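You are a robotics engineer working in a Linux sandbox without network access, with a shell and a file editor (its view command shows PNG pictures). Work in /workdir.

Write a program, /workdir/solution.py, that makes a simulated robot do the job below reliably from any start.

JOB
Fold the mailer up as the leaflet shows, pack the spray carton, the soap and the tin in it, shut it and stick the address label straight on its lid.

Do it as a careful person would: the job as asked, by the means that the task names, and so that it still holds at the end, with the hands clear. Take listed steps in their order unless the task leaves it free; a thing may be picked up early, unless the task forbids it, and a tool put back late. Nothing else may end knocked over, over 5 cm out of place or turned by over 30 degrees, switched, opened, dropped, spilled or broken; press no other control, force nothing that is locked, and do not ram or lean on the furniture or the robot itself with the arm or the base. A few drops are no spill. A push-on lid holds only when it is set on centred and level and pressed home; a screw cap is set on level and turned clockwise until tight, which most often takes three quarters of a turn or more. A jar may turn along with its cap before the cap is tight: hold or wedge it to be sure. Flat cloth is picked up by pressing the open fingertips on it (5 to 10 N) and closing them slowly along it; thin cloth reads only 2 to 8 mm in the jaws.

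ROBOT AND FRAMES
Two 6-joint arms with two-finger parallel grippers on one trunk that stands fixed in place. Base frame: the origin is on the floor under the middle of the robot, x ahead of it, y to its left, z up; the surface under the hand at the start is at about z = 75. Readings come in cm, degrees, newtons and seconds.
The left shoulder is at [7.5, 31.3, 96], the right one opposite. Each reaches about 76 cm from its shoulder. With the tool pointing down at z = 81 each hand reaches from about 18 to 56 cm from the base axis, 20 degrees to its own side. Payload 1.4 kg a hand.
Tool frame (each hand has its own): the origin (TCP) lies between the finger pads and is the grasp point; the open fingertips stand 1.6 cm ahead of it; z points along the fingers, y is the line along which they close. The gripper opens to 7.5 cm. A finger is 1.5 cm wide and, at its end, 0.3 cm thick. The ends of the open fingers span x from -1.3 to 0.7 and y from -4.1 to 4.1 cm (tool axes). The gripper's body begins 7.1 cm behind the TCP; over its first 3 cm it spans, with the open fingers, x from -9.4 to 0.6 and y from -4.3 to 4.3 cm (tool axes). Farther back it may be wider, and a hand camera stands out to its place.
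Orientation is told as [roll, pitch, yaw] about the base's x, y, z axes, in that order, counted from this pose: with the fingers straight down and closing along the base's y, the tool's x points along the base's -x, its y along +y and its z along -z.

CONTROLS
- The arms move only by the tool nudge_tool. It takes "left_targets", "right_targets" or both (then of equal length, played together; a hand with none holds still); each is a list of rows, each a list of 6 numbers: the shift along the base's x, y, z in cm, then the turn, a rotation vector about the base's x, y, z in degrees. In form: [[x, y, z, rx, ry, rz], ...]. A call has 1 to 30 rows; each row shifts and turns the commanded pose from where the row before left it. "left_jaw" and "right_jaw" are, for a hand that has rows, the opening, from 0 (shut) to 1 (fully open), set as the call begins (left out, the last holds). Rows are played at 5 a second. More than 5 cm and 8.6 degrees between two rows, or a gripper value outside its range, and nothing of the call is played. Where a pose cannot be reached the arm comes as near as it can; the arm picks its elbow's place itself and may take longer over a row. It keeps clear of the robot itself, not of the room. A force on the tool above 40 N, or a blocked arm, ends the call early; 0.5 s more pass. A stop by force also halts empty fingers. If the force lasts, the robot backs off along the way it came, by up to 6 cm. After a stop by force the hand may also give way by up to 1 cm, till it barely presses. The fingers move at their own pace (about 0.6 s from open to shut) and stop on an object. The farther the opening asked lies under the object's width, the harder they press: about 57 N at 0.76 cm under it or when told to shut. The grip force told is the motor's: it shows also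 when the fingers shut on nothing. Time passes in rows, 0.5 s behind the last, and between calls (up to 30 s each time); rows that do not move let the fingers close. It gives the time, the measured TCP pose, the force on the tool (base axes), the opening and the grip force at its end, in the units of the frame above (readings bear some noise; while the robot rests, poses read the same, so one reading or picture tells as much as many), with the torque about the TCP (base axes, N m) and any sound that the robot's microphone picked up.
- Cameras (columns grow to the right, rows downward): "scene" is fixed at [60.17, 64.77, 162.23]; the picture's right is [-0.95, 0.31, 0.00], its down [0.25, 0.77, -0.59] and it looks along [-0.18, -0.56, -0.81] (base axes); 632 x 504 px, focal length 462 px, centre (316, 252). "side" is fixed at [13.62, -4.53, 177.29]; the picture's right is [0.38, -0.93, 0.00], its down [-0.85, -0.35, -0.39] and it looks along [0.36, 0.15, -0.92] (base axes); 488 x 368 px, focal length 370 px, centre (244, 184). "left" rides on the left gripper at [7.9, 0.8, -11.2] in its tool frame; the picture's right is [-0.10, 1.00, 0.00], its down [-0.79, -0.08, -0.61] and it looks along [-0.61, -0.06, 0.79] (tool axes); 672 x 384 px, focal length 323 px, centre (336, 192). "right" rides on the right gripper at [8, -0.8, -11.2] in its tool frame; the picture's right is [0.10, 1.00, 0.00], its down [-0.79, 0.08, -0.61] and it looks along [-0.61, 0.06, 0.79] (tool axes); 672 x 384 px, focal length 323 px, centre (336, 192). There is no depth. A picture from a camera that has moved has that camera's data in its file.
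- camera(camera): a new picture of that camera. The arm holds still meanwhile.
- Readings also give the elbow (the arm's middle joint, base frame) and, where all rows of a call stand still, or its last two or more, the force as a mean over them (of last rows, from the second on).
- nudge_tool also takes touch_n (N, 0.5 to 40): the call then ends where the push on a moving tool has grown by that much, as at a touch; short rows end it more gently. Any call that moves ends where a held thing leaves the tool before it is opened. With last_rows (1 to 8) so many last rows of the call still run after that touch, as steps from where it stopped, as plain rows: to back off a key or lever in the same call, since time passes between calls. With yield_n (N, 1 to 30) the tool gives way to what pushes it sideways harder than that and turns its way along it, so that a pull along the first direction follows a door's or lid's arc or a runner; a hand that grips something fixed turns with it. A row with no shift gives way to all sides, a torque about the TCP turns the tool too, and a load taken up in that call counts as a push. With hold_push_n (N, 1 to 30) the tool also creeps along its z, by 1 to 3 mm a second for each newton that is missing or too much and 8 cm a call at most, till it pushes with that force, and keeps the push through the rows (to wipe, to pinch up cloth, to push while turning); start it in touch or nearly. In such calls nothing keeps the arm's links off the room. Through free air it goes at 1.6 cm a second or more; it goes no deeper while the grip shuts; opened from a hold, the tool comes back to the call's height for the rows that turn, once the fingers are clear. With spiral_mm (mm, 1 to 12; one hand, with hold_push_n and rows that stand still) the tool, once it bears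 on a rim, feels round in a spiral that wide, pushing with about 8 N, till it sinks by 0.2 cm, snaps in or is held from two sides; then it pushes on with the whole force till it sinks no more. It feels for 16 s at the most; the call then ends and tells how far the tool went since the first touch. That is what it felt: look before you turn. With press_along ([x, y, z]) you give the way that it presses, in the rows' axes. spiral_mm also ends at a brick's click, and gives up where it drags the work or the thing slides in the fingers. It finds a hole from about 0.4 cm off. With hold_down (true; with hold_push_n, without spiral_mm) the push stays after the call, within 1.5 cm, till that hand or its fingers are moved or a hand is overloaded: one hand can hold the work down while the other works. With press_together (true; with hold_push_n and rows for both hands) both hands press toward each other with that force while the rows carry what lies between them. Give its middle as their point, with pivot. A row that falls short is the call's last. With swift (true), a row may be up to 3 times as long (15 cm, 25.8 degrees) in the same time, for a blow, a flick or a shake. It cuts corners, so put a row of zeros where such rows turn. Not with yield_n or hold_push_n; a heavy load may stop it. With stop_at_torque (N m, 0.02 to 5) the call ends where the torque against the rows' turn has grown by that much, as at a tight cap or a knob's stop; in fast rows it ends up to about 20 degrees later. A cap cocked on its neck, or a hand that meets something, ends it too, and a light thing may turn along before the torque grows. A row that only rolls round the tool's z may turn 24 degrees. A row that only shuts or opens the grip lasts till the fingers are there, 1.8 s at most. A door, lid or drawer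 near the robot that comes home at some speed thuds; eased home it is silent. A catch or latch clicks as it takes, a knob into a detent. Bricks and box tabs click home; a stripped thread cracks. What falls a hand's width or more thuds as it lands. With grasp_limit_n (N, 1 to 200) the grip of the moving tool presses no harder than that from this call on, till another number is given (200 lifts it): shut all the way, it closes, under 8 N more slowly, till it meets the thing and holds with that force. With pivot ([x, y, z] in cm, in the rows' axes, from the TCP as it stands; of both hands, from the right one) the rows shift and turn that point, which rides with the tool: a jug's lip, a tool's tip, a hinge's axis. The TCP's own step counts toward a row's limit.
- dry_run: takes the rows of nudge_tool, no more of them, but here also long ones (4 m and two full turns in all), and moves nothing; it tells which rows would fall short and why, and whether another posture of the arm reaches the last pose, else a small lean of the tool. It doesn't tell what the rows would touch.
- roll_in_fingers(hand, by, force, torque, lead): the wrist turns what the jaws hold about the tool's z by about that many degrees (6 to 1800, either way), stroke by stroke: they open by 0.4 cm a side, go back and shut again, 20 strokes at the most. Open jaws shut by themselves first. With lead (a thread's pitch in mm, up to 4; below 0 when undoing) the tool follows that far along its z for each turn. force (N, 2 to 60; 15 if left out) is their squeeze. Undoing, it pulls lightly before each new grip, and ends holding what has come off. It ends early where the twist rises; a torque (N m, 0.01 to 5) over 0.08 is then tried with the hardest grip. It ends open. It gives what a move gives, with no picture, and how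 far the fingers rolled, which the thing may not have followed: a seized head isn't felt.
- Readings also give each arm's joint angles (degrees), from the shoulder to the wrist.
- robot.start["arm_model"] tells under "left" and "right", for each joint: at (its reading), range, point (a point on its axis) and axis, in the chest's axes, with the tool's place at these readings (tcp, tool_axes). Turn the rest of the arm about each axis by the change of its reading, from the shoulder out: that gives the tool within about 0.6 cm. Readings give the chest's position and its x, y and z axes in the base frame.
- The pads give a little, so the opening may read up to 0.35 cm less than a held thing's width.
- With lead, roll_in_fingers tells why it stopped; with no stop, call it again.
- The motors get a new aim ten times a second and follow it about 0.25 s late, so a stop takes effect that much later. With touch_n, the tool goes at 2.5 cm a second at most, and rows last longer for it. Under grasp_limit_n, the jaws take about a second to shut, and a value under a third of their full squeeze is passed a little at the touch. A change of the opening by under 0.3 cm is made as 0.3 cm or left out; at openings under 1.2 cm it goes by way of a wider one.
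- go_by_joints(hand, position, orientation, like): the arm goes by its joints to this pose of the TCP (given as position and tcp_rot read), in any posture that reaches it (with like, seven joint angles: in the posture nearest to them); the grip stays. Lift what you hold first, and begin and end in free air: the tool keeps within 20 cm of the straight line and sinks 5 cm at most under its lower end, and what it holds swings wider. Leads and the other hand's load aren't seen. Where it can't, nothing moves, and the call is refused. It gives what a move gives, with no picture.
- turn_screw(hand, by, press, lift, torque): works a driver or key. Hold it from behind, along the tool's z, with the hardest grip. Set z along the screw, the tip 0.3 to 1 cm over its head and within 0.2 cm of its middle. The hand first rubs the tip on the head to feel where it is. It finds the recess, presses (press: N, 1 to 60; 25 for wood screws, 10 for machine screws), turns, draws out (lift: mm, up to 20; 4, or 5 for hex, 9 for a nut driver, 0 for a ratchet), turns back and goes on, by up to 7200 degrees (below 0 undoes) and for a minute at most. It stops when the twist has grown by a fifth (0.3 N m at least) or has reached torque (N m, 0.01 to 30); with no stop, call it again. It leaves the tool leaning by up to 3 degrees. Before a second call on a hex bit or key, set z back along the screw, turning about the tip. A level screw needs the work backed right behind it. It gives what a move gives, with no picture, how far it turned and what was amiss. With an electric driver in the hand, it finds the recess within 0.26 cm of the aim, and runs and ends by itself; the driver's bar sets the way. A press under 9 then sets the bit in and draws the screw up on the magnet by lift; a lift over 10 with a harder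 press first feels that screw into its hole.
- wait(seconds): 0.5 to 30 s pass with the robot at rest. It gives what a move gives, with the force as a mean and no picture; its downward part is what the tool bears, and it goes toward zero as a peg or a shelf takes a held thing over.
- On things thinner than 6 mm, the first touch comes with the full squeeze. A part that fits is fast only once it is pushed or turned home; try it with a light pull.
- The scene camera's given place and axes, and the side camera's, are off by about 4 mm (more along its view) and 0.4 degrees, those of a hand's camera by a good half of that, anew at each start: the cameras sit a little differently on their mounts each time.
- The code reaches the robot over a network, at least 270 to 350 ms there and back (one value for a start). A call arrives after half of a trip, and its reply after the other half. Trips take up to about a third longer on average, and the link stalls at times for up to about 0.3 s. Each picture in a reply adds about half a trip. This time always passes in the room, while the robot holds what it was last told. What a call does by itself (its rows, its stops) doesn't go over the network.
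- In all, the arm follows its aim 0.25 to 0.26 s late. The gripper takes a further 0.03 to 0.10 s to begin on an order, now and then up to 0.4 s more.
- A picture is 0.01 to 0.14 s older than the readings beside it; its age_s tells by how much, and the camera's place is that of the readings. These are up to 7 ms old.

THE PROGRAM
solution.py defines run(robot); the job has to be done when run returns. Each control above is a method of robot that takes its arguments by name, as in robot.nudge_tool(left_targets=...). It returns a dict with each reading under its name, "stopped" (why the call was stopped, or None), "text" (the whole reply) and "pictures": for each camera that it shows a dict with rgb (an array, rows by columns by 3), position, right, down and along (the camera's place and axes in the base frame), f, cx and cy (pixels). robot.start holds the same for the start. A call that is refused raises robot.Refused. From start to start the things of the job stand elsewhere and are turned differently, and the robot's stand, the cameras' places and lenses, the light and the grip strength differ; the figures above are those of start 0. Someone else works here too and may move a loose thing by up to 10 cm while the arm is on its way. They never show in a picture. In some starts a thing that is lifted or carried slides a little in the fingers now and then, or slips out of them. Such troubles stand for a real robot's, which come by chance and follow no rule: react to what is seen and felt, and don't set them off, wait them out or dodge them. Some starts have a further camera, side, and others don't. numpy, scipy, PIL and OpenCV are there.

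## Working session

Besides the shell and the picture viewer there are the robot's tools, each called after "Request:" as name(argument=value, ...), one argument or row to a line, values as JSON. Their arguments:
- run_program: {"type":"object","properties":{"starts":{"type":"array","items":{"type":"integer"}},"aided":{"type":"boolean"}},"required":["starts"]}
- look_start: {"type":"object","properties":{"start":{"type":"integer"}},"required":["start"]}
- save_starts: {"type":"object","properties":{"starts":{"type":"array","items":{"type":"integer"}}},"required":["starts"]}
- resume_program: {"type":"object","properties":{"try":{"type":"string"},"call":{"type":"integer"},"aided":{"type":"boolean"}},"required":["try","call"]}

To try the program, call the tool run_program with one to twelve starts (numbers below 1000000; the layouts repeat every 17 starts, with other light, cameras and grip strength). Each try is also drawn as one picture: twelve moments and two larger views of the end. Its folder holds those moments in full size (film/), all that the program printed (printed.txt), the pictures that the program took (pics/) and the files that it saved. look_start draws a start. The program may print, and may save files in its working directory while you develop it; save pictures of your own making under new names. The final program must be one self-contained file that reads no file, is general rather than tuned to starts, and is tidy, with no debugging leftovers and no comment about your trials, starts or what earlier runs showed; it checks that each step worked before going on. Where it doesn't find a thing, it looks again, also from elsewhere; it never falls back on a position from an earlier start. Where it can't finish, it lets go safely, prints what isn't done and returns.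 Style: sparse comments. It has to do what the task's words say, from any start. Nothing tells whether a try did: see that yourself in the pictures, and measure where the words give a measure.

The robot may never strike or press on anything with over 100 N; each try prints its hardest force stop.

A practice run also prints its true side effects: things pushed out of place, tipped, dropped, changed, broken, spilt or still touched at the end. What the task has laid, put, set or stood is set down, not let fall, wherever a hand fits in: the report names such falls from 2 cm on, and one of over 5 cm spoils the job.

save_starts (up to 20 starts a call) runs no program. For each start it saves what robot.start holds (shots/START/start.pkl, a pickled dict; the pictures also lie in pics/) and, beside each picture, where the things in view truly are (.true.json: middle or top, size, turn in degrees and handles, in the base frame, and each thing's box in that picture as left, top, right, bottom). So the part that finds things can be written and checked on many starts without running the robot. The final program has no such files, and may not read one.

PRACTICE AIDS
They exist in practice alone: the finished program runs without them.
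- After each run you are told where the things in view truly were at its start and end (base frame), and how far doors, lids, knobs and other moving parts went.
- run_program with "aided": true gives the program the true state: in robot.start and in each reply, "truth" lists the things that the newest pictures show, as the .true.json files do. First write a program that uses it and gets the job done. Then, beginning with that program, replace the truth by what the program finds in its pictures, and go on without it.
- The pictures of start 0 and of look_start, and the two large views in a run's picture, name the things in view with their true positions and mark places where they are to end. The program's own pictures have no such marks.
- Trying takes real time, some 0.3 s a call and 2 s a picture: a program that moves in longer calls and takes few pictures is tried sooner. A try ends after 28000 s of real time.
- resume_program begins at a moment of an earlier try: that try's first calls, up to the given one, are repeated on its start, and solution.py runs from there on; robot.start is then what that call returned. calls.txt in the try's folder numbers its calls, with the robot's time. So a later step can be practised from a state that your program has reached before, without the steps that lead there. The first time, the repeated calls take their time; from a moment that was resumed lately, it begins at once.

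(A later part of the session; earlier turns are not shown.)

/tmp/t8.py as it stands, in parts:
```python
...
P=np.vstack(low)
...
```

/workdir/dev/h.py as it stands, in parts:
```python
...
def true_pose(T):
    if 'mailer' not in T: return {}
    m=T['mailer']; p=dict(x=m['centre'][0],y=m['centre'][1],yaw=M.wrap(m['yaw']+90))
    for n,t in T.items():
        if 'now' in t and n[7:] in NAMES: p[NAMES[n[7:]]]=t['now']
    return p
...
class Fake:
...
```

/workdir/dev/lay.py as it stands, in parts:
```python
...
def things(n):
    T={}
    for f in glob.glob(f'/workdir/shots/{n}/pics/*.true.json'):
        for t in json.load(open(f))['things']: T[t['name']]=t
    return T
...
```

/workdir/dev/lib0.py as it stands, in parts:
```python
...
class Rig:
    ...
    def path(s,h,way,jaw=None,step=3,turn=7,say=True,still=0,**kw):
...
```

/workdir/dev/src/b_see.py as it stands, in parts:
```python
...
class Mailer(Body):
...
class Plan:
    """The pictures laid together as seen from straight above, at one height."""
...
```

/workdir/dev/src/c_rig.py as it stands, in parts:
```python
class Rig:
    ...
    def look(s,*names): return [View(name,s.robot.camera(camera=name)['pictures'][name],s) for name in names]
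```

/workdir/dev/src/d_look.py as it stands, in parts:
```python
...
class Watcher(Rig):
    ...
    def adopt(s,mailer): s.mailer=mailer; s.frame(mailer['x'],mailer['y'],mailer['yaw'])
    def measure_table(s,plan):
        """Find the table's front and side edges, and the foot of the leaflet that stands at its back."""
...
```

```bash
cd /workdir; cat dev/job.py
```

```text
import sys; sys.path.insert(0,'/workdir/dev')
from lib2 import *
H={1:'left',-1:'right'}; S={1:'l',-1:'r'}
def now(g,k,d=0): return g.T[k]['now'] if k in g.T else d
def torque(a,length,rest=None):
    return .03*length*(min(a,13+.43*(a-13)) if rest is None else a-rest)
def park(g,*sides,z=18):
    g.play({H[sg]:[(A(*g.aim(H[sg])[0][:2],max(g.aim(H[sg])[0][2],z-6)),None),(g.B.T@(A(27,sg*28+g.c[1]/2,75+z)-g.c),g.B.T@tool(0))] for sg in sides},step=4,turn=8,say=False)
def press(g,h,p,R,F=18,jaw=0,z=10):
    p=A(*p); g.go(h,(p+z*Z,R),p+1.3*Z,jaw=jaw,step=3,turn=8,say=False,free=True); g.go(h,p,(p,None,-F*Z),step=.7)
def leave(g,h,d=7):
    p,R=g.aim(h); g.go(h,p,p-R[:,2]*d,say=False)
def place(g,target,V=14):
    g.reframe(); c0=g.c.copy(); a0=np.degrees(np.arctan2(g.B[1,0],g.B[0,0])); P={sg:A(0,V*sg,.3) for sg in H}
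    R={s:g.B.T@tool(0,15,-s*(14-V)*2) for s in H}
    g.play({H[s]:[(P[s]+10*Z,R[s]),P[s]+1.3*Z] for s in H},jaw=0,step=3,say=False,free=True)
    g.play({H[s]:[P[s],(P[s],None,-8*Z)] for s in H},step=.7,say=False)
    d=g.B.T@(A(*target,75)-c0); n=6
    def at(s,t):
        Q=rz(-a0*t); way=Q@P[s]+d*t; v=rz(-a0*(t+.01))@P[s]+d*(t+.01)-way
        return way,R[s],-8*Z+3*v/(np.linalg.norm(v)+1e-3)
    g.play({H[s]:[at(s,k/n) for k in range(1,n+1)] for s in H},step=1,turn=3,still=1)
    g.play({H[s]:[at(s,1)[0],at(s,1)[0]+10*Z] for s in H}); g.reframe()
class Flap:
    GAP=5
    def __init__(s,u,v,L,length):
        s.sg=np.sign(v); s.hinge=A(u,v,.15); s.d=Y*s.sg; s.L=L; s.length=length; s.h=H[s.sg]
    def at(s,a,r,tilt,along=0,across=0,off=0,down=0):
        Q=spin(X*s.sg,a); T=spin(X*s.sg,-tilt)
        return s.hinge+Q@(s.d*r-Z*(.15+off))-T@s.d*s.GAP/2,T@tool(0,6),Q@(Z*across-s.d*along)-down*Z
    def lift(s,g,P=8.5):
        h,L=s.h,s.L
        for i in range(4):
            g.reframe()
            g.go(h,*[s.at(0,L+1.1,8,off=-z) for z in ((9,1.2) if i==0 else (2.5,1.2))],jaw=s.GAP,step=3,turn=8,free=True,say=False)
            g.go(h,s.at(0,L+1.1,8,down=4),s.at(0,L-.2,8,3.5,down=4),s.at(0,L,8,P,down=4),step=.5,still=1,say=False)
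            d0=(g.tip(h)-g.aim(h)[0])@s.d
            g.go(h,s.at(0,L,8,P,down=2),s.at(0,L,8,P),s.at(8,L,8,P,1),step=.2)
            d1=(g.tip(h)-g.aim(h)[0])@s.d; g.say('pick',round(d0,1),round(d1,1))
            if d1>-2.2: return True
            g.go(h,s.at(0,L,8,off=-2.5),say=False)
    def push(s,a,r): return torque(a,s.length)/r
def flaps(g,sg):
    h,o=H[sg],H[-sg]; g.reframe()
    press(g,o,(7,-sg*3.5,.3),tool(0,20,sg*30),20)
    f=Flap(1,17.1*sg,6.9,11); L=f.L; g.look(h)
    f.lift(g)
    g.go(h,*[f.at(a,L,8,9,1.5) for a in(20,30,40,50,60)],step=.8)
    g.go(h,f.at(45,L,8,2),f.at(30,L+1,8),f.at(35,L+3,8),step=1.5)
    f=Flap(8.5,9.48*sg,5.12,6.3); L=f.L
    f.lift(g)
    g.go(h,*[f.at(a,L,8,9,1.5) for a in(18,28,38)],step=.6)
    g.go(h,f.at(25,L,8,3),f.at(15,L+1,8),f.at(3,L+1.3,28),f.at(0,L+.8,30,down=1),step=1)
    g.go(h,f.at(0,L-.6,30,2,down=1),f.at(15,L-1,30,2,1),*[f.at(a,3.8,30,1,f.push(a,3.8)) for a in(30,45,65)],step=.7)
    g.go(h,*[f.at(a,3.8,np.interp(a,[90,150],[28,18]),0,f.push(a,3.8),.15) for a in np.linspace(80,172,8)],f.at(176,3.8,18,0,12,.15),step=1.2,still=3)
    g.go(h,*[f.at(a,r,20) for a,r in((172,3.8),(150,3.8),(120,4),(90,4.5),(80,8))],step=1.5)
    leave(g,o,9); g.look(h); park(g,1,-1)
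def ear_pose(sg,a,F=O,back=0,e=97,du=None):
    R=tool(0,du or np.interp(a,[0,40,90],[5,42,48])); Q=spin(Y,-a); arm=Q@A(4.6,0,3.6)
    return (A(5.64,sg*(9.48+3.6*cd(e)),.15)+arm+R[:,2]*(1-back),R,F)
def grip_ear(g,sg,a,force,du=None):
    h=H[sg]
    g.go(h,ear_pose(sg,a,back=9,du=du),ear_pose(sg,a,back=4,du=du),jaw=4,step=4,turn=8,free=True,say=False); g.go(h,ear_pose(sg,a,du=du),free=True,say=False,step=1.5); g.look(h)
    g.grip(h,0,force)
def ear_force(a,T,down):
    arm=spin(Y,-a)@A(4.6,0,3.6); n=unit(A(-arm[2],0,arm[0]))
    return n*(T+down*arm[0])/np.linalg.norm(arm)-down*Z
def back_wall(g,sg):
    h,o=H[sg],H[-sg]
    g.reframe(); press(g,o,(2,-1*sg,.3),tool(0,30,28*sg),20); grip_ear(g,sg,0,10)
    F=lambda a,k=1:ear_force(a,(torque(a,19)+np.interp(a,[35,50],[0,14]))*k,0)
    for b in (33,66,99): g.go(h,*[ear_pose(sg,a,F(a)) for a in np.linspace(b-33,b,5)[1:]],step=1,brace=o)
    g.go(h,*[ear_pose(sg,a,F(a,(a-45)/45)) for a in(75,60,45)],step=1.5,brace=o)
    g.grip(h,4); leave(g,h); leave(g,o); park(g,1,-1)
def front_wall(g,sg):
    o,h=H[sg],H[-sg]; V=-sg*5.5; G=5; g.reframe()
    def pad(p,du,out,F=O,G=G): R=tool(90*sg,du,sg*out); return A(*p)+R[:,1]*G/2*-sg,R,F
    grip_ear(g,sg,0,30,24); p,R,_=ear_pose(sg,0,du=24); hinge=A(12.53,0,.15)
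    pitch=lambda t:(hinge+spin(Y,t)@(p-hinge),spin(Y,t)@R)
    g.go(o,pitch(7),pitch(15),step=1,turn=3,still=1)
    g.go(h,pad((-12.9,V,13),5,15,G=7.5),pad((-12.9,V,8),15,15,G=7.5),jaw=7.5,step=3,turn=8,free=True,say=False); g.look(h)
    g.go(h,pad((-12.8,V,4.7),20,15,G=7.5),pad((-10.9,V,3.8),20,15,G=7.5),step=1)
    g.play({h:[g.aim(h)],o:[pitch(15),pitch(8)]},jaw={h:0},step=.5,turn=2,grasp_limit_n=30)
    g.grip(h,0,30); g.grip(o,3); leave(g,o,6)
    g.go(h,pad((-5.64,V,5.6),0,25,G=0),step=1,turn=4)
    g.go(h,pad((-5.64,V,3.2),0,25,G=0),step=1)
    hold_base(g,sg)
    def P(a,r,out,du,f=1,along=0):
        Q=spin(Y,a); return pad(A(-5.64,V,.15)+Q@A(-r,0,-.2),du,out,Q@A(along*f,0,f*torque(a,19)/r))
    g.reframe()
    g.go(h,P(85,3.6,28,3,.3),P(80,5.9,30,12,.6,-3),jaw=G,brace=o,step=1)
    g.go(h,*[P(a,5.7,30,10,1.1) for a in(90,105,118,127)],brace=o,step=1)
    g.wait(20)
    g.go(h,*[P(a,r,30,10,f) for a,r,f in((115,5.7,.7),(100,5.7,.3),(80,5.7,0))],on_wall(-sg,0,4.5),brace=o,step=1.5)
    g.grip(h,0,40); leave(g,o,10); g.by(h,O); g.go(h,(g.aim(h)[0],None,-10*Z))
def on_wall(sg,n,v,r=4.3,F=O,out=30):
    return A(-5.64,sg*v,.15)+spin(Y,-11)@A(n,0,r),tool(-sg*90,11,-sg*out),A(F[0],F[1]*sg,0)
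def hold_base(g,sg,u=1.5,v=5):
    o=H[sg]; spot=A(u,v*sg,.3); R=tool(-90*sg,0,-30*sg)
    g.go(o,(spot-10*R[:,2],R),spot+1.5*Z,jaw=0,step=3,turn=8,free=True,say=False)
    g.go(o,spot,(spot,None,-18*Z),step=.7)
def front_ear(g,sg):
    h,o=H[sg],H[-sg]; g.reframe()
    def P(n,v,G=5.4,r=4.3,F=O): return on_wall(sg,n-G/2,v,r,F,34)
    g.go(h,P(-2.2,16,r=11),P(-2.2,13.5),jaw=5.4,step=3,turn=8,free=True,say=False); g.look(h)
    g.go(h,P(0,13.5,F=(.5,0)),P(2,13.1,F=(1.5,-.5)),P(3.3,11.9,F=(1.5,-1)),P(3.4,10.2,F=(.5,-2)),step=1,brace=o)
    g.go(h,P(3.3,9.8,4.2,F=(0,-2)),P(3.3,7.8,4.2,F=(0,-3)),jaw=4.2,step=.7,brace=o,grasp_limit_n=200)
    g.go(h,P(.1,7,0),jaw=0,step=.3,brace=o,grasp_limit_n=30); g.grip(h,0,30)
def let_go(g,sg,ear=True):
    h=H[sg]; p=g.aim(h)[0]; v=abs(p[1])
    g.go(h,on_wall(sg,0,v),on_wall(sg,1,v),jaw=4.2,step=.4,grasp_limit_n=200); g.go(h,on_wall(sg,1,v+1,8.5),on_wall(sg,1,v+3,12))
def panel(a1,a2,a3,s):
    d=lambda a:A(cd(a),sd(a)); t=a1+a2+a3
    return A(9.83,.15)+6.9*d(a1)+.68*d(a1+a2)+s*d(t)+.2*d(t-90)
def roll(g,sg):
    h,o=H[sg],H[-sg]
    def P(vz,out,G=0,F=(0,0),U=-.5,du=25):
        R=tool(0,du,-sg*out); return A(U,sg*vz[0],vz[1])+R[:,1]*sg*G/2,R,A(0,sg*F[0],F[1])
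    def E(a,out,deep=2): return P(panel(*a,6.6)+A(.6,0)-deep*A(sd(out-14),cd(out-14)),out)
    def top(z,F=0,G=0): return P((9.5 if not G else 10.1-G,z),0,G,(0,-F),3,45)
    g.go(h,P((26,9),30),P((26,1.2),38),jaw=0,step=3,turn=8,free=True,say=False)
    g.go(h,P((23.2,.7),38),E((13,6,22),38),E((30,12,26),32),P(panel(45,16,30,4.7),25),P(panel(60,25,32,4.7),20),step=1.2)
    g.go(h,P(panel(68,14,52,4.9),20,7.5),jaw=7.5,step=.6,grasp_limit_n=200)
    g.go(h,P((6,9.6),17,7.5,(-1,-1)),P((4.7,7.6),15,7.5,(0,-2)),step=1)
    g.go(h,P((4.9,5.6),8,5.8,(0,-2)),jaw=5.8,step=.5)
    g.go(h,P((5.6,4.4),3,4.6,(0,-2)),jaw=4.6,step=.5)
    g.go(h,top(3.6,1,3.8),jaw=3.8,step=.8,turn=5)
    g.go(h,top(3.2),jaw=0,step=.3,grasp_limit_n=7,still=3); g.grip(h,0,7); g.heard=''
    seat(g,sg)
def seat(g,sg):
    h=H[sg]; g.arm[h].touch=A(.5,0,-8.7); g.heard=''
    def top(z,down=0,out=0): return A(3,sg*9.5,z),tool(0,45),A(0,sg*out,-down)
    def show():
        a=[now(g,S[sg]+k) for k in('owa','wto','iwa')]; g.say('    ',a,panel(*a,7)-.2*A(cd(sum(a)-90),sd(sum(a)-90)),now(g,'fwa'),now(g,'bwa'),g.last[h+'_grip_force'])
    g.go(h,top(1.8,3),step=.5,still=1); z=g.tip(h)[2]
    for i in range(4):
        g.go(h,top(z,2),still=1); g.grip(h,0); show()
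        g.go(h,top(z,20,4),still=1); F=np.clip(20+27-g.last[h+'_wrist_force'][2],15,32); g.go(h,top(z,F,4),still=1)
        for j in range(3):
            home='click' in g.heard; g.grip(h,1.3); show(); g.grip(h,0); show()
            if home: break
        if 'click' in g.heard: break
    g.grip(h,1.3); g.go(h,top(z,8)); g.grip(h,0,30); g.arm[h].touch=O
def unbar(g,sg):
    o=H[-sg]; p,R=g.aim(o); g.go(o,p,p+A(-.3,0,1.5),p+A(-4,0,4),(A(-6,-sg*10,14),tool(-sg*70,10,sg*35)),(A(-7,-sg*15,15),tool(0,20,sg*30)),step=3,turn=8,say=False); g.reframe()
def settle(g,target):
    g.reframe(); a0=np.degrees(np.arctan2(g.B[1,0],g.B[0,0])); d=g.B.T@(A(*target,75)-g.c); P={s:g.tip(H[s]) for s in H}
    g.play({H[s]:[(rz(-a0*t)@P[s]+d*t,rz(-a0*t)@tool(0,45),-2*Z) for t in(0,.25,.5,.75,1)] for s in H},step=1,turn=3,still=1)
    c,B=g.c+g.B@d,np.eye(3); g.c,g.B=c,B
    g.play({H[s]:[g.aim(H[s])[0]] for s in H},jaw=2.6,still=2,grasp_limit_n=200)
    g.play({H[s]:[g.aim(H[s])[0]+A(-2,0,3),(g.aim(H[s])[0]+A(-4,0,8),tool(0,35)),(A(-5,s*14,13),tool(0,20))] for s in H}); g.reframe()
def off_wall(g,sg):
    h=H[sg]; p,R=g.aim(h); g.go(h,p+.5*Z,say=False); g.grip(h,3.5); g.go(h,(p+A(-2.5,0,7),tool(0,35)),(p+A(-7,sg*3,11),tool(0,20)))
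def test_roll(g,sg):
    g.reframe(); hold_base(g,-sg,0,7); roll(g,sg); leave(g,H[-sg],10); park(g,1,-1)
def front(g,sg):
    front_wall(g,sg); front_ear(g,sg); g.go(H[sg],(g.aim(H[sg])[0],None,-10*Z)); let_go(g,-sg)
    front_ear(g,-sg); g.go(H[-sg],(g.aim(H[-sg])[0],None,-10*Z)); let_go(g,sg); g.reframe(); hold_base(g,sg,1,5); let_go(g,-sg); leave(g,H[sg],10); g.look(H[sg]); park(g,1,-1)
def on_ear(sg,a,du,down=0,back=0):
    R=tool(0,du); return A(5.64,sg*9.4,.15)+spin(Y,-a)@A(4.4,0,3.2)-R[:,2]*back,R,-down*Z
def take_ear(g,sg,a,du,force=40):
    h=H[sg]; g.go(h,on_ear(sg,a,du+3,back=8),on_ear(sg,a,du+1,back=3),jaw=4,step=4,turn=8,free=True,say=False)
    g.go(h,on_ear(sg,a,du),free=True,step=1.5); return g.grip(h,0,force)
def back_up(g,sg):
    h,o=H[sg],H[-sg]; g.reframe()
    take_ear(g,-sg,0,2); g.go(o,*[on_ear(-sg,a,a+2,4) for a in(10,20,30,40,50)],turn=5,still=1)
    g.reframe(); g.state.update(bwa=48); take_ear(g,sg,48,6)
    g.grip(o,4); g.go(o,on_ear(-sg,50,50,back=4),(A(-3,-sg*14,14),tool(0,30,sg*10)),say=False)
    g.go(h,*[on_ear(sg,a,a-42,F) for a,F in((58,4),(70,5),(82,7),(90,10),(96,12))],turn=5,still=1); g.reframe()
def shove(g,sg,x):
    h=H[sg]; p,R=g.aim(h); d=g.B.T@A(x-g.c[0],0,0)
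    g.go(h,(p,R,-5*Z),(p+d,R,-5*Z+2*unit(d)),(p+d,R,-12*Z),step=.7,still=1); g.reframe()
def bars(g,sg):
    h,o=H[sg],H[-sg]; g.state.update(bwa=90)
    R=tool(-sg*90,0,sg*45)
    def P(u,z,F=O): return A(u,-sg*4,z-.45),R,F
    g.go(o,(A(-7,-sg*15,15),tool(0,20,sg*30)),(A(-5,-sg*10,14),tool(-sg*70,10,sg*35)),jaw=5.6,step=3,turn=8,say=False)
    a=now(g,'fwa'); g.reframe(); c=-5.64+2.6*sd(a)-6.56*cd(a); z=.15+6.56*sd(a)+2.6*cd(a); u=c+2.9
    g.go(o,P(u,11),P(u,z+1.2),step=3,turn=8,free=True)
    g.go(o,P(u,z+.1),P(u,z,A(1,0,-4)),P(u+.8,z-.1,A(3,0,-6)),P(-.3,6.7,A(2,0,-10)),P(-.4,6.7,-22*Z),step=.4,still=1); g.state.update(fwa=90)
    p=g.aim(h)[0]; g.go(h,p,step=.7); g.grip(h,3); g.go(h,p+A(-2,0,5),(p+A(-2,sg*7,9),tool(0,20,-sg*20))); g.look(o)
    g.go(o,P(-.5,6.7,A(-2.5,0,-20)),jaw=6.8,still=2); g.reframe(); g.state.update(fwa=86,bwa=86)
ITEMS={'spray carton':(1,3.4,(3,3),10,17),'tin':(1,4.6,(-1.7,2.6),20,0),'soap':(-1,4.6,(-.3,-5.5),26,13)}
def pack(g,name):
    sg,w,(u,v),L,tilt=ITEMS[name]; h=H[sg]; t=g.T[name]; g.reframe(); g.state.update(BOX)
    c=A(*t['centre'][:2],75.45); head=np.degrees(np.arctan2(c[1]-30*sg,c[0]-6))
    yaw=head+(0 if name=='tin' else (t['yaw']-head+90)%180-90); R=g.B.T@rz(yaw)@tool(0,L); p=g.B.T@(c-g.c)
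    g.go(h,(p+13*Z,R),p+4*Z,jaw=7.5,step=4,turn=8,free=True,say=False); g.look(h)
    g.go(h,p,step=1.2); g.grip(h,0,20)
    R=tool(-90,tilt,-L) if name=='spray carton' else tool(0,L,-tilt); q=A(u,v,.75+w/2*sd(tilt))
    g.go(h,p+3*Z,(A(-2,sg*21,5),R),A(-2,sg*20,11.5),A(u-1,v,11.5),step=4,turn=8,free=True); g.look(h); g.reframe()
    g.go(h,q+A(-.3,0,7),q+2*Z,step=2,free=True); g.go(h,q-.2*Z,step=.5,still=1); g.grip(h,w+.7)
    g.go(h,q+3*Z,q+A(-.5,0,9),A(-3,v+sg*3,13),step=2); g.look(h); g.say(name,g.B.T@(A(*g.T[name]['centre'])-g.c),g.T[name]['yaw'],g.T[name]['tilt'])
    g.go(h,A(-4,sg*20,14),step=4,say=False)
BOX=dict(fwa=90,bwa=90,**{c+k:90 for c in 'lr' for k in('fea','bea','owa','wto','iwa')})
def hold_lid(g,sg):
    h=H[sg]; R=tool(-sg*90,0,-sg*52); p=A(5.64,sg*3.4,16.8); g.reframe()
    g.go(h,(A(3,sg*20,19),R),A(5.64,sg*11,19.5),jaw=5,step=4,turn=8,free=True,say=False); g.go(h,A(5.64,sg*6,18.7),p,step=1.5,free=True); g.grip(h,0); g.go(h,(p,R,-6*Z),say=False)
def drop_lid(g,sg):
    h=H[sg]; p,R=g.aim(h); g.go(h,p,say=False); g.grip(h,4.7); g.go(h,A(5.64,sg*6,18.7),A(5.64,sg*11,19.5),A(7,sg*19,19),say=False)
def wing(g,sg,r=4.2):
    h,o=H[sg],H[-sg]; g.reframe(); g.state.update(BOX); R=tool(-sg*90,0,-sg*55)
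    def P(a,G=4.7,k=1,r=r):
        Q=rz(sg*a); return A(5.64,sg*8.7,13.6)+Q@A(.2,sg*r,0)+X*G/2,R,Q@X*-k*torque(max(a,0),10)/r*A(a<90,1,0)
    g.go(h,P(-12,r=10),P(-20),jaw=4.7,step=3,turn=8,free=True)
    g.go(h,*[P(a) for a in(0,20,40,60,80,100,115)],step=.8,still=1,brace=o)
    for a in(138,163):
        G=r*sd(a)-.2*cd(a)+.15; g.go(h,P(a,G),jaw=G,step=.6,still=1,brace=o)
    g.go(h,P(163,7.5,0)[0]-X*(7.5-G),jaw=7.5,step=1,brace=o,still=1); g.state[S[sg]+'lwi']=90
    g.go(h,g.aim(h)[0]+sg*9*Y,A(3,sg*18,18))
def on_lid(lid,tuck,s,v,off=.2):
    corner=A(5.64,v,7.04)+spin(Y,-lid)@Z*10.97
    return corner+spin(Y,-lid-(tuck if s>0 else 0))@A(off,0,s)
def hold_front(g,sg):
    h=H[sg]; R=tool(-sg*90,0,-sg*45); p=A(-5.64,sg*5.5,5.6); g.reframe()
    g.go(h,(A(-5,sg*17,15),R),p+A(0,sg*2,5),jaw=4,step=4,turn=8,free=True); g.go(h,p,step=1.5,free=True); g.grip(h,0); g.go(h,(p,R,-8*Z))
def drop_front(g,sg):
    h=H[sg]; p,R=g.aim(h); g.go(h,p); g.grip(h,3.5); g.go(h,p+A(0,sg,4),A(-5,sg*17,13))
def crease_tuck(g,sg,back=45):
    h,o=H[sg],H[-sg]; g.reframe()
    def P(lid,tuck,k=1,off=0):
        R=tool(-sg*90,lid+tuck,-sg*40); F=(torque(tuck,16.6)+torque(-lid,17.4))/11*k
        return on_lid(lid,tuck,4.5,sg*2,0)-R[:,2]*off,R,spin(Y,-lid)@X*F
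    g.go(h,(A(3,sg*17,22),P(0,15)[1]),P(0,4,0,6),jaw=4.5,step=4,turn=8,free=True); g.go(h,P(0,0),step=1.5); g.grip(h,0)
    g.go(h,*[P(0,t) for t in range(10,71,10)],turn=5,still=1,brace=o)
    for b in(15,30,back): g.go(h,P(-b+7,78+b-7),P(-b,78+b),step=.7,still=1,brace=o)
    g.wait(15)
    g.go(h,*[P(l,t,k) for l,t,k in((-32,108,.6),(-18,92,.3),(-5,76,0),(5,71,-.2))],step=.8,turn=5,still=1,brace=o)
    g.grip(h,3); g.go(h,P(3,71,0,4),(A(-3,sg*6,24),tool(-sg*90,35,-sg*25))); g.state.update(tuck=71)
def shut(g,sg,r=4.2,T=120):
    h,o=H[sg],H[-sg]; g.reframe(); v=4*sg; G=4.4; l0,t0=now(g,'li'),now(g,'tfl')
    def P(lid,t,G,du=0,F=0):
        R=tool(-sg*90,du,-sg*35); return on_lid(lid,t,r,v)+R[:,1]*sg*G/2,R,spin(Y,-lid)@X*-torque(lid+12,17.4)/7*(G<5)-F*Z
    def pressing(lid,F=0,off=.2): return on_lid(lid,0,-3,-6*sg,off),tool(sg*90,0,sg*35),spin(Y,-lid)@X*-F
    p,R,_=P(l0,t0,5.6,5)
    g.go(h,(p+2.5*Z,R),p+Z,jaw=5.6,step=3,turn=8,free=True)
    for l,t,F in((-5,82,1),(3,92,2),(12,103,3)): g.go(h,P(l,t,5.6,0,F),step=.7,still=1)
    g.go(h,P(22,T,G,0,1),jaw=G,step=.6,still=1)
    for L in((30,40),(50,57),(66,)): g.go(h,*[P(l,T,G,l-25,1) for l in L],step=.7,turn=4,still=1)
    g.look(o)
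    g.go(o,pressing(66,0,5),pressing(66,0,1.5),jaw=0,step=3,turn=8,free=True); g.go(o,pressing(68,3),step=.5,still=1)
    def top(du,G,off): R=tool(-sg*90,du,-sg*35); return on_lid(66,0,-3.5,v,off)-R[:,1]*sg*G/2,R
    g.go(h,top(5,5,.7),jaw=5,turn=4,still=1); g.go(h,top(0,6,5),(A(-3,sg*20,15),tool(-sg*70,0,-sg*35)),jaw=6)
    for l,F in((77,4),(86,5),(90,10),(90,18)): g.go(o,pressing(l,F),step=.5,still=1)
    g.wait(15); g.go(o,pressing(90),pressing(90,0,6)); g.look(h)
def eye(g,h,target,direction,dist,yaw=0):
    look=unit(direction); hd=np.degrees(np.arctan2(look[1],look[0])); dip=np.degrees(np.arcsin(-look[2]))
    R=rz(hd)@tool(0,90-dip-38); cam=A(*target)-look*dist
    g.go(h,(cam-R@A(7.9,0,-12.8),R),step=4,turn=8,say=False); return g.look(h)
def take_label(g,rel=0,du=62,side=1):
    h='right'; g.reframe(); t=g.T['address label']; c=g.B.T@(A(*t['centre'])-g.c); d=t['yaw']+90-np.degrees(np.arctan2(g.B[1,0],g.B[0,0])); ax=rz(d)@X
    R=rz(d+rel)@tool(side*90,du); p=c-ax*2.7
    g.go(h,(c-ax*7+10*Z,rz(d)@tool(0,20)),jaw=3,step=4,turn=8); g.look(h)
    g.go(h,(p-ax*5+5*Z,R),p-ax*3,step=3,turn=8,free=True); g.look(h)
    g.go(h,p,step=1,free=True); g.look(h); g.grip(h,0,20); g.look(h)
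    g.go(h,p+ax*.4+2*Z,step=.5); g.look(h); g.go(h,p+ax*1.3+4.5*Z,p+ax*1.3+8*Z,step=.7); g.look(h); g.look('scene')
def stick(g,rel=0,du=68,side=1):
    h,o='right','left'; g.reframe(); R=rz(rel)@tool(side*90,du); top=7.2; V=-1.9
    def show(): t=g.T['address label']; g.say('   label',g.B.T@(A(*t['centre'])-g.c),t['yaw']-g.T['mailer']['yaw'],t['tilt'],t['size'])
    g.go(h,(A(-2.7,-14,15),R),A(-2.7,V,top+5),step=3,turn=6,free=True)
    g.go(o,(A(1,12,17),tool(-90,0,-25)),jaw=7.5,step=4,turn=8); g.look(o); show()
    for z,u in((3,-2.5),(2,-2.5),(1,-2.65),(.4,-2.7)): g.go(h,A(u,V,top+z),step=.4); g.look(o); show()
    g.go(o,(A(2.3,V+3,top+5),tool(-90,0,-35)),A(2.3,V,top+1.5),jaw=0,free=True); g.go(o,A(2.3,V,top),(A(2.3,V,top),None,-8*Z),step=.5,still=2); show()
    g.go(h,A(-2.7,V,top+.9),jaw=1,still=2,grasp_limit_n=200); g.look(h); g.go(h,A(-4,V,top+.9),step=.3); g.look(h); g.go(h,A(-8,V,top+1.5),step=.6); g.look(h); show()
    g.go(h,(A(-6,-14,16),tool(70,10,30)),step=3,turn=8); g.look(h); show()
    g.go(o,A(2.3,V,top),A(2.3,V,top+2),(A(1,12,17),tool(-90,0,-25))); g.look(o); show()
def stages(g,L):
    try:
        for f,*a in L:
            g.say('==',f.__name__,a,'after call',g.n)
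            f(g,*a)
    finally: g.mark(); g.save()
    g.look('scene')
```

```bash
cd /workdir; cat /tmp/t8.py; cat dev/o.sh; cat > /tmp/t9.py <<'E'
import sys; sys.path.insert(0,'/workdir/dev')
from dry2 import *
ims=[]
for n in range(17):
    f=Fake(n); g=Job(f); g.firm=set(); p=true_pose(f.T); g.things={}
    for k in GOODS+(Label,):
        t=f.T[k.name]; g.things[k]=k(x=t['centre'][0],y=t['centre'][1],yaw=t['yaw']+90*(k==Label))
    g.adopt(Mailer(x=p['x'],y=p['y'],yaw=p['yaw']))
    views=g.look(*g.fixed,*g.arms); P=Plan(views,0); g.measure_table(P)
    print(n,g.fixed,round(p['x']),g.edge,g.foot,g.width)
    im=np.uint8(np.clip(P.rgb*P.seen[...,None],0,255)).copy()
    for x in (g.edge,g.foot): im[int((x-8)*2)]=(255,0,0)
    for y in g.width: im[:,min(263,int((y+64)*2))]=(255,0,0)
    ims.append(im[::-1,::-1])
ims.append(ims[0]*0); ims+=[ims[-1]]*2
cv2.imwrite('/tmp/m.png',np.vstack([np.hstack(ims[i:i+4]) for i in range(0,20,4)])[...,::-1])
E
python3 /tmp/t9.py
```

```text
import sys; sys.path.insert(0,'/workdir/dev')
from dry2 import *
low=[];shelf={}
def rec(g,h,p,R,F,gap):
    P=hand_points(p,R,gap)-g.origin; P=P[P[:,2]<12.5]
    if len(P):
        low.append(np.c_[P[P[:,2]<8.3],np.full((P[:,2]<8.3).sum(),g.origin[0]>41)][::3]); k=where(); shelf[k]=min(shelf.get(k,0),P[:,0].min().round(1))
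print(attempt(fake(3,(35,10),rec),FOLD+[('carry',(41.5,5))]))
print({k:float(v) for k,v in shelf.items() if v<-14})
P=np.vstack(low)
for late in(0,1):
  for z in(2.4,8.3):
    Q=P[(P[:,2]<z)&(P[:,3]==late)]; print(late,z,' '.join(f"{u}:{q[:,1].min():.0f}/{q[:,1].max():.0f}" for u in range(-20,24,2) for q in[Q[np.abs(Q[:,0]-u)<=1]] if len(q)))
for x in(33,38):
    for y in(4,12,17): print(x,y,attempt(fake(3,(x,y)),FOLD))
for x,y in((41.5,0),(41.5,5),(41.5,10),(41.5,15),(39,12)):
    g=fake(3,(x,y)); print(x,y,attempt(g,[('fold_wings',),('crease_tuck',),('shut',)]))
cat $(ls -dt /workdir/runs/*|head -1)/o.txt | grep -v '\] e.*| $' | grep -v 'pic [a-z]* $' | sed 's/  */ /g; s/\[ /[/g' | head -c ${1:-6000}
0 ['scene', 'side'] 41 25.0 74.5 [-50.5  56.5]
1 ['scene', 'side'] 46 27.0 75.0 [-64.   41.5]
2 ['scene', 'side'] 38 26.5 75.0 [-64.   45.5]
3 ['scene', 'side'] 40 21.0 53.0 [-47.   61.5]
4 ['scene', 'side'] 33 21.5 69.5 [-51.5  56. ]
5 ['scene', 'side'] 29 17.0 64.5 [-20.5  57.5]
6 ['scene', 'side'] 28 21.5 63.5 [-48.  57.]
7 ['scene', 'side'] 37 26.5 74.5 [-51.   56.5]
8 ['scene', 'side'] 36 25.5 75.5 [-61.   46.5]
9 ['scene', 'side'] 30 18.0 64.5 [-51.5  58. ]
10 ['scene', 'side'] 29 17.0 65.5 [-64.  52.]
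11 ['scene', 'side'] 29 17.5 64.5 [-56.  53.]
12 ['scene', 'side'] 28 16.5 60.0 [-25.5  51. ]
13 ['scene', 'side'] 44 26.0 73.5 [-61.5  46.5]
14 ['scene', 'side'] 38 21.0 68.5 [-60.5  45.5]
15 ['scene', 'side'] 40 27.5 74.0 [-61.5  47.5]
16 ['scene', 'side'] 37 21.0 69.5 [-46.  62.]
```

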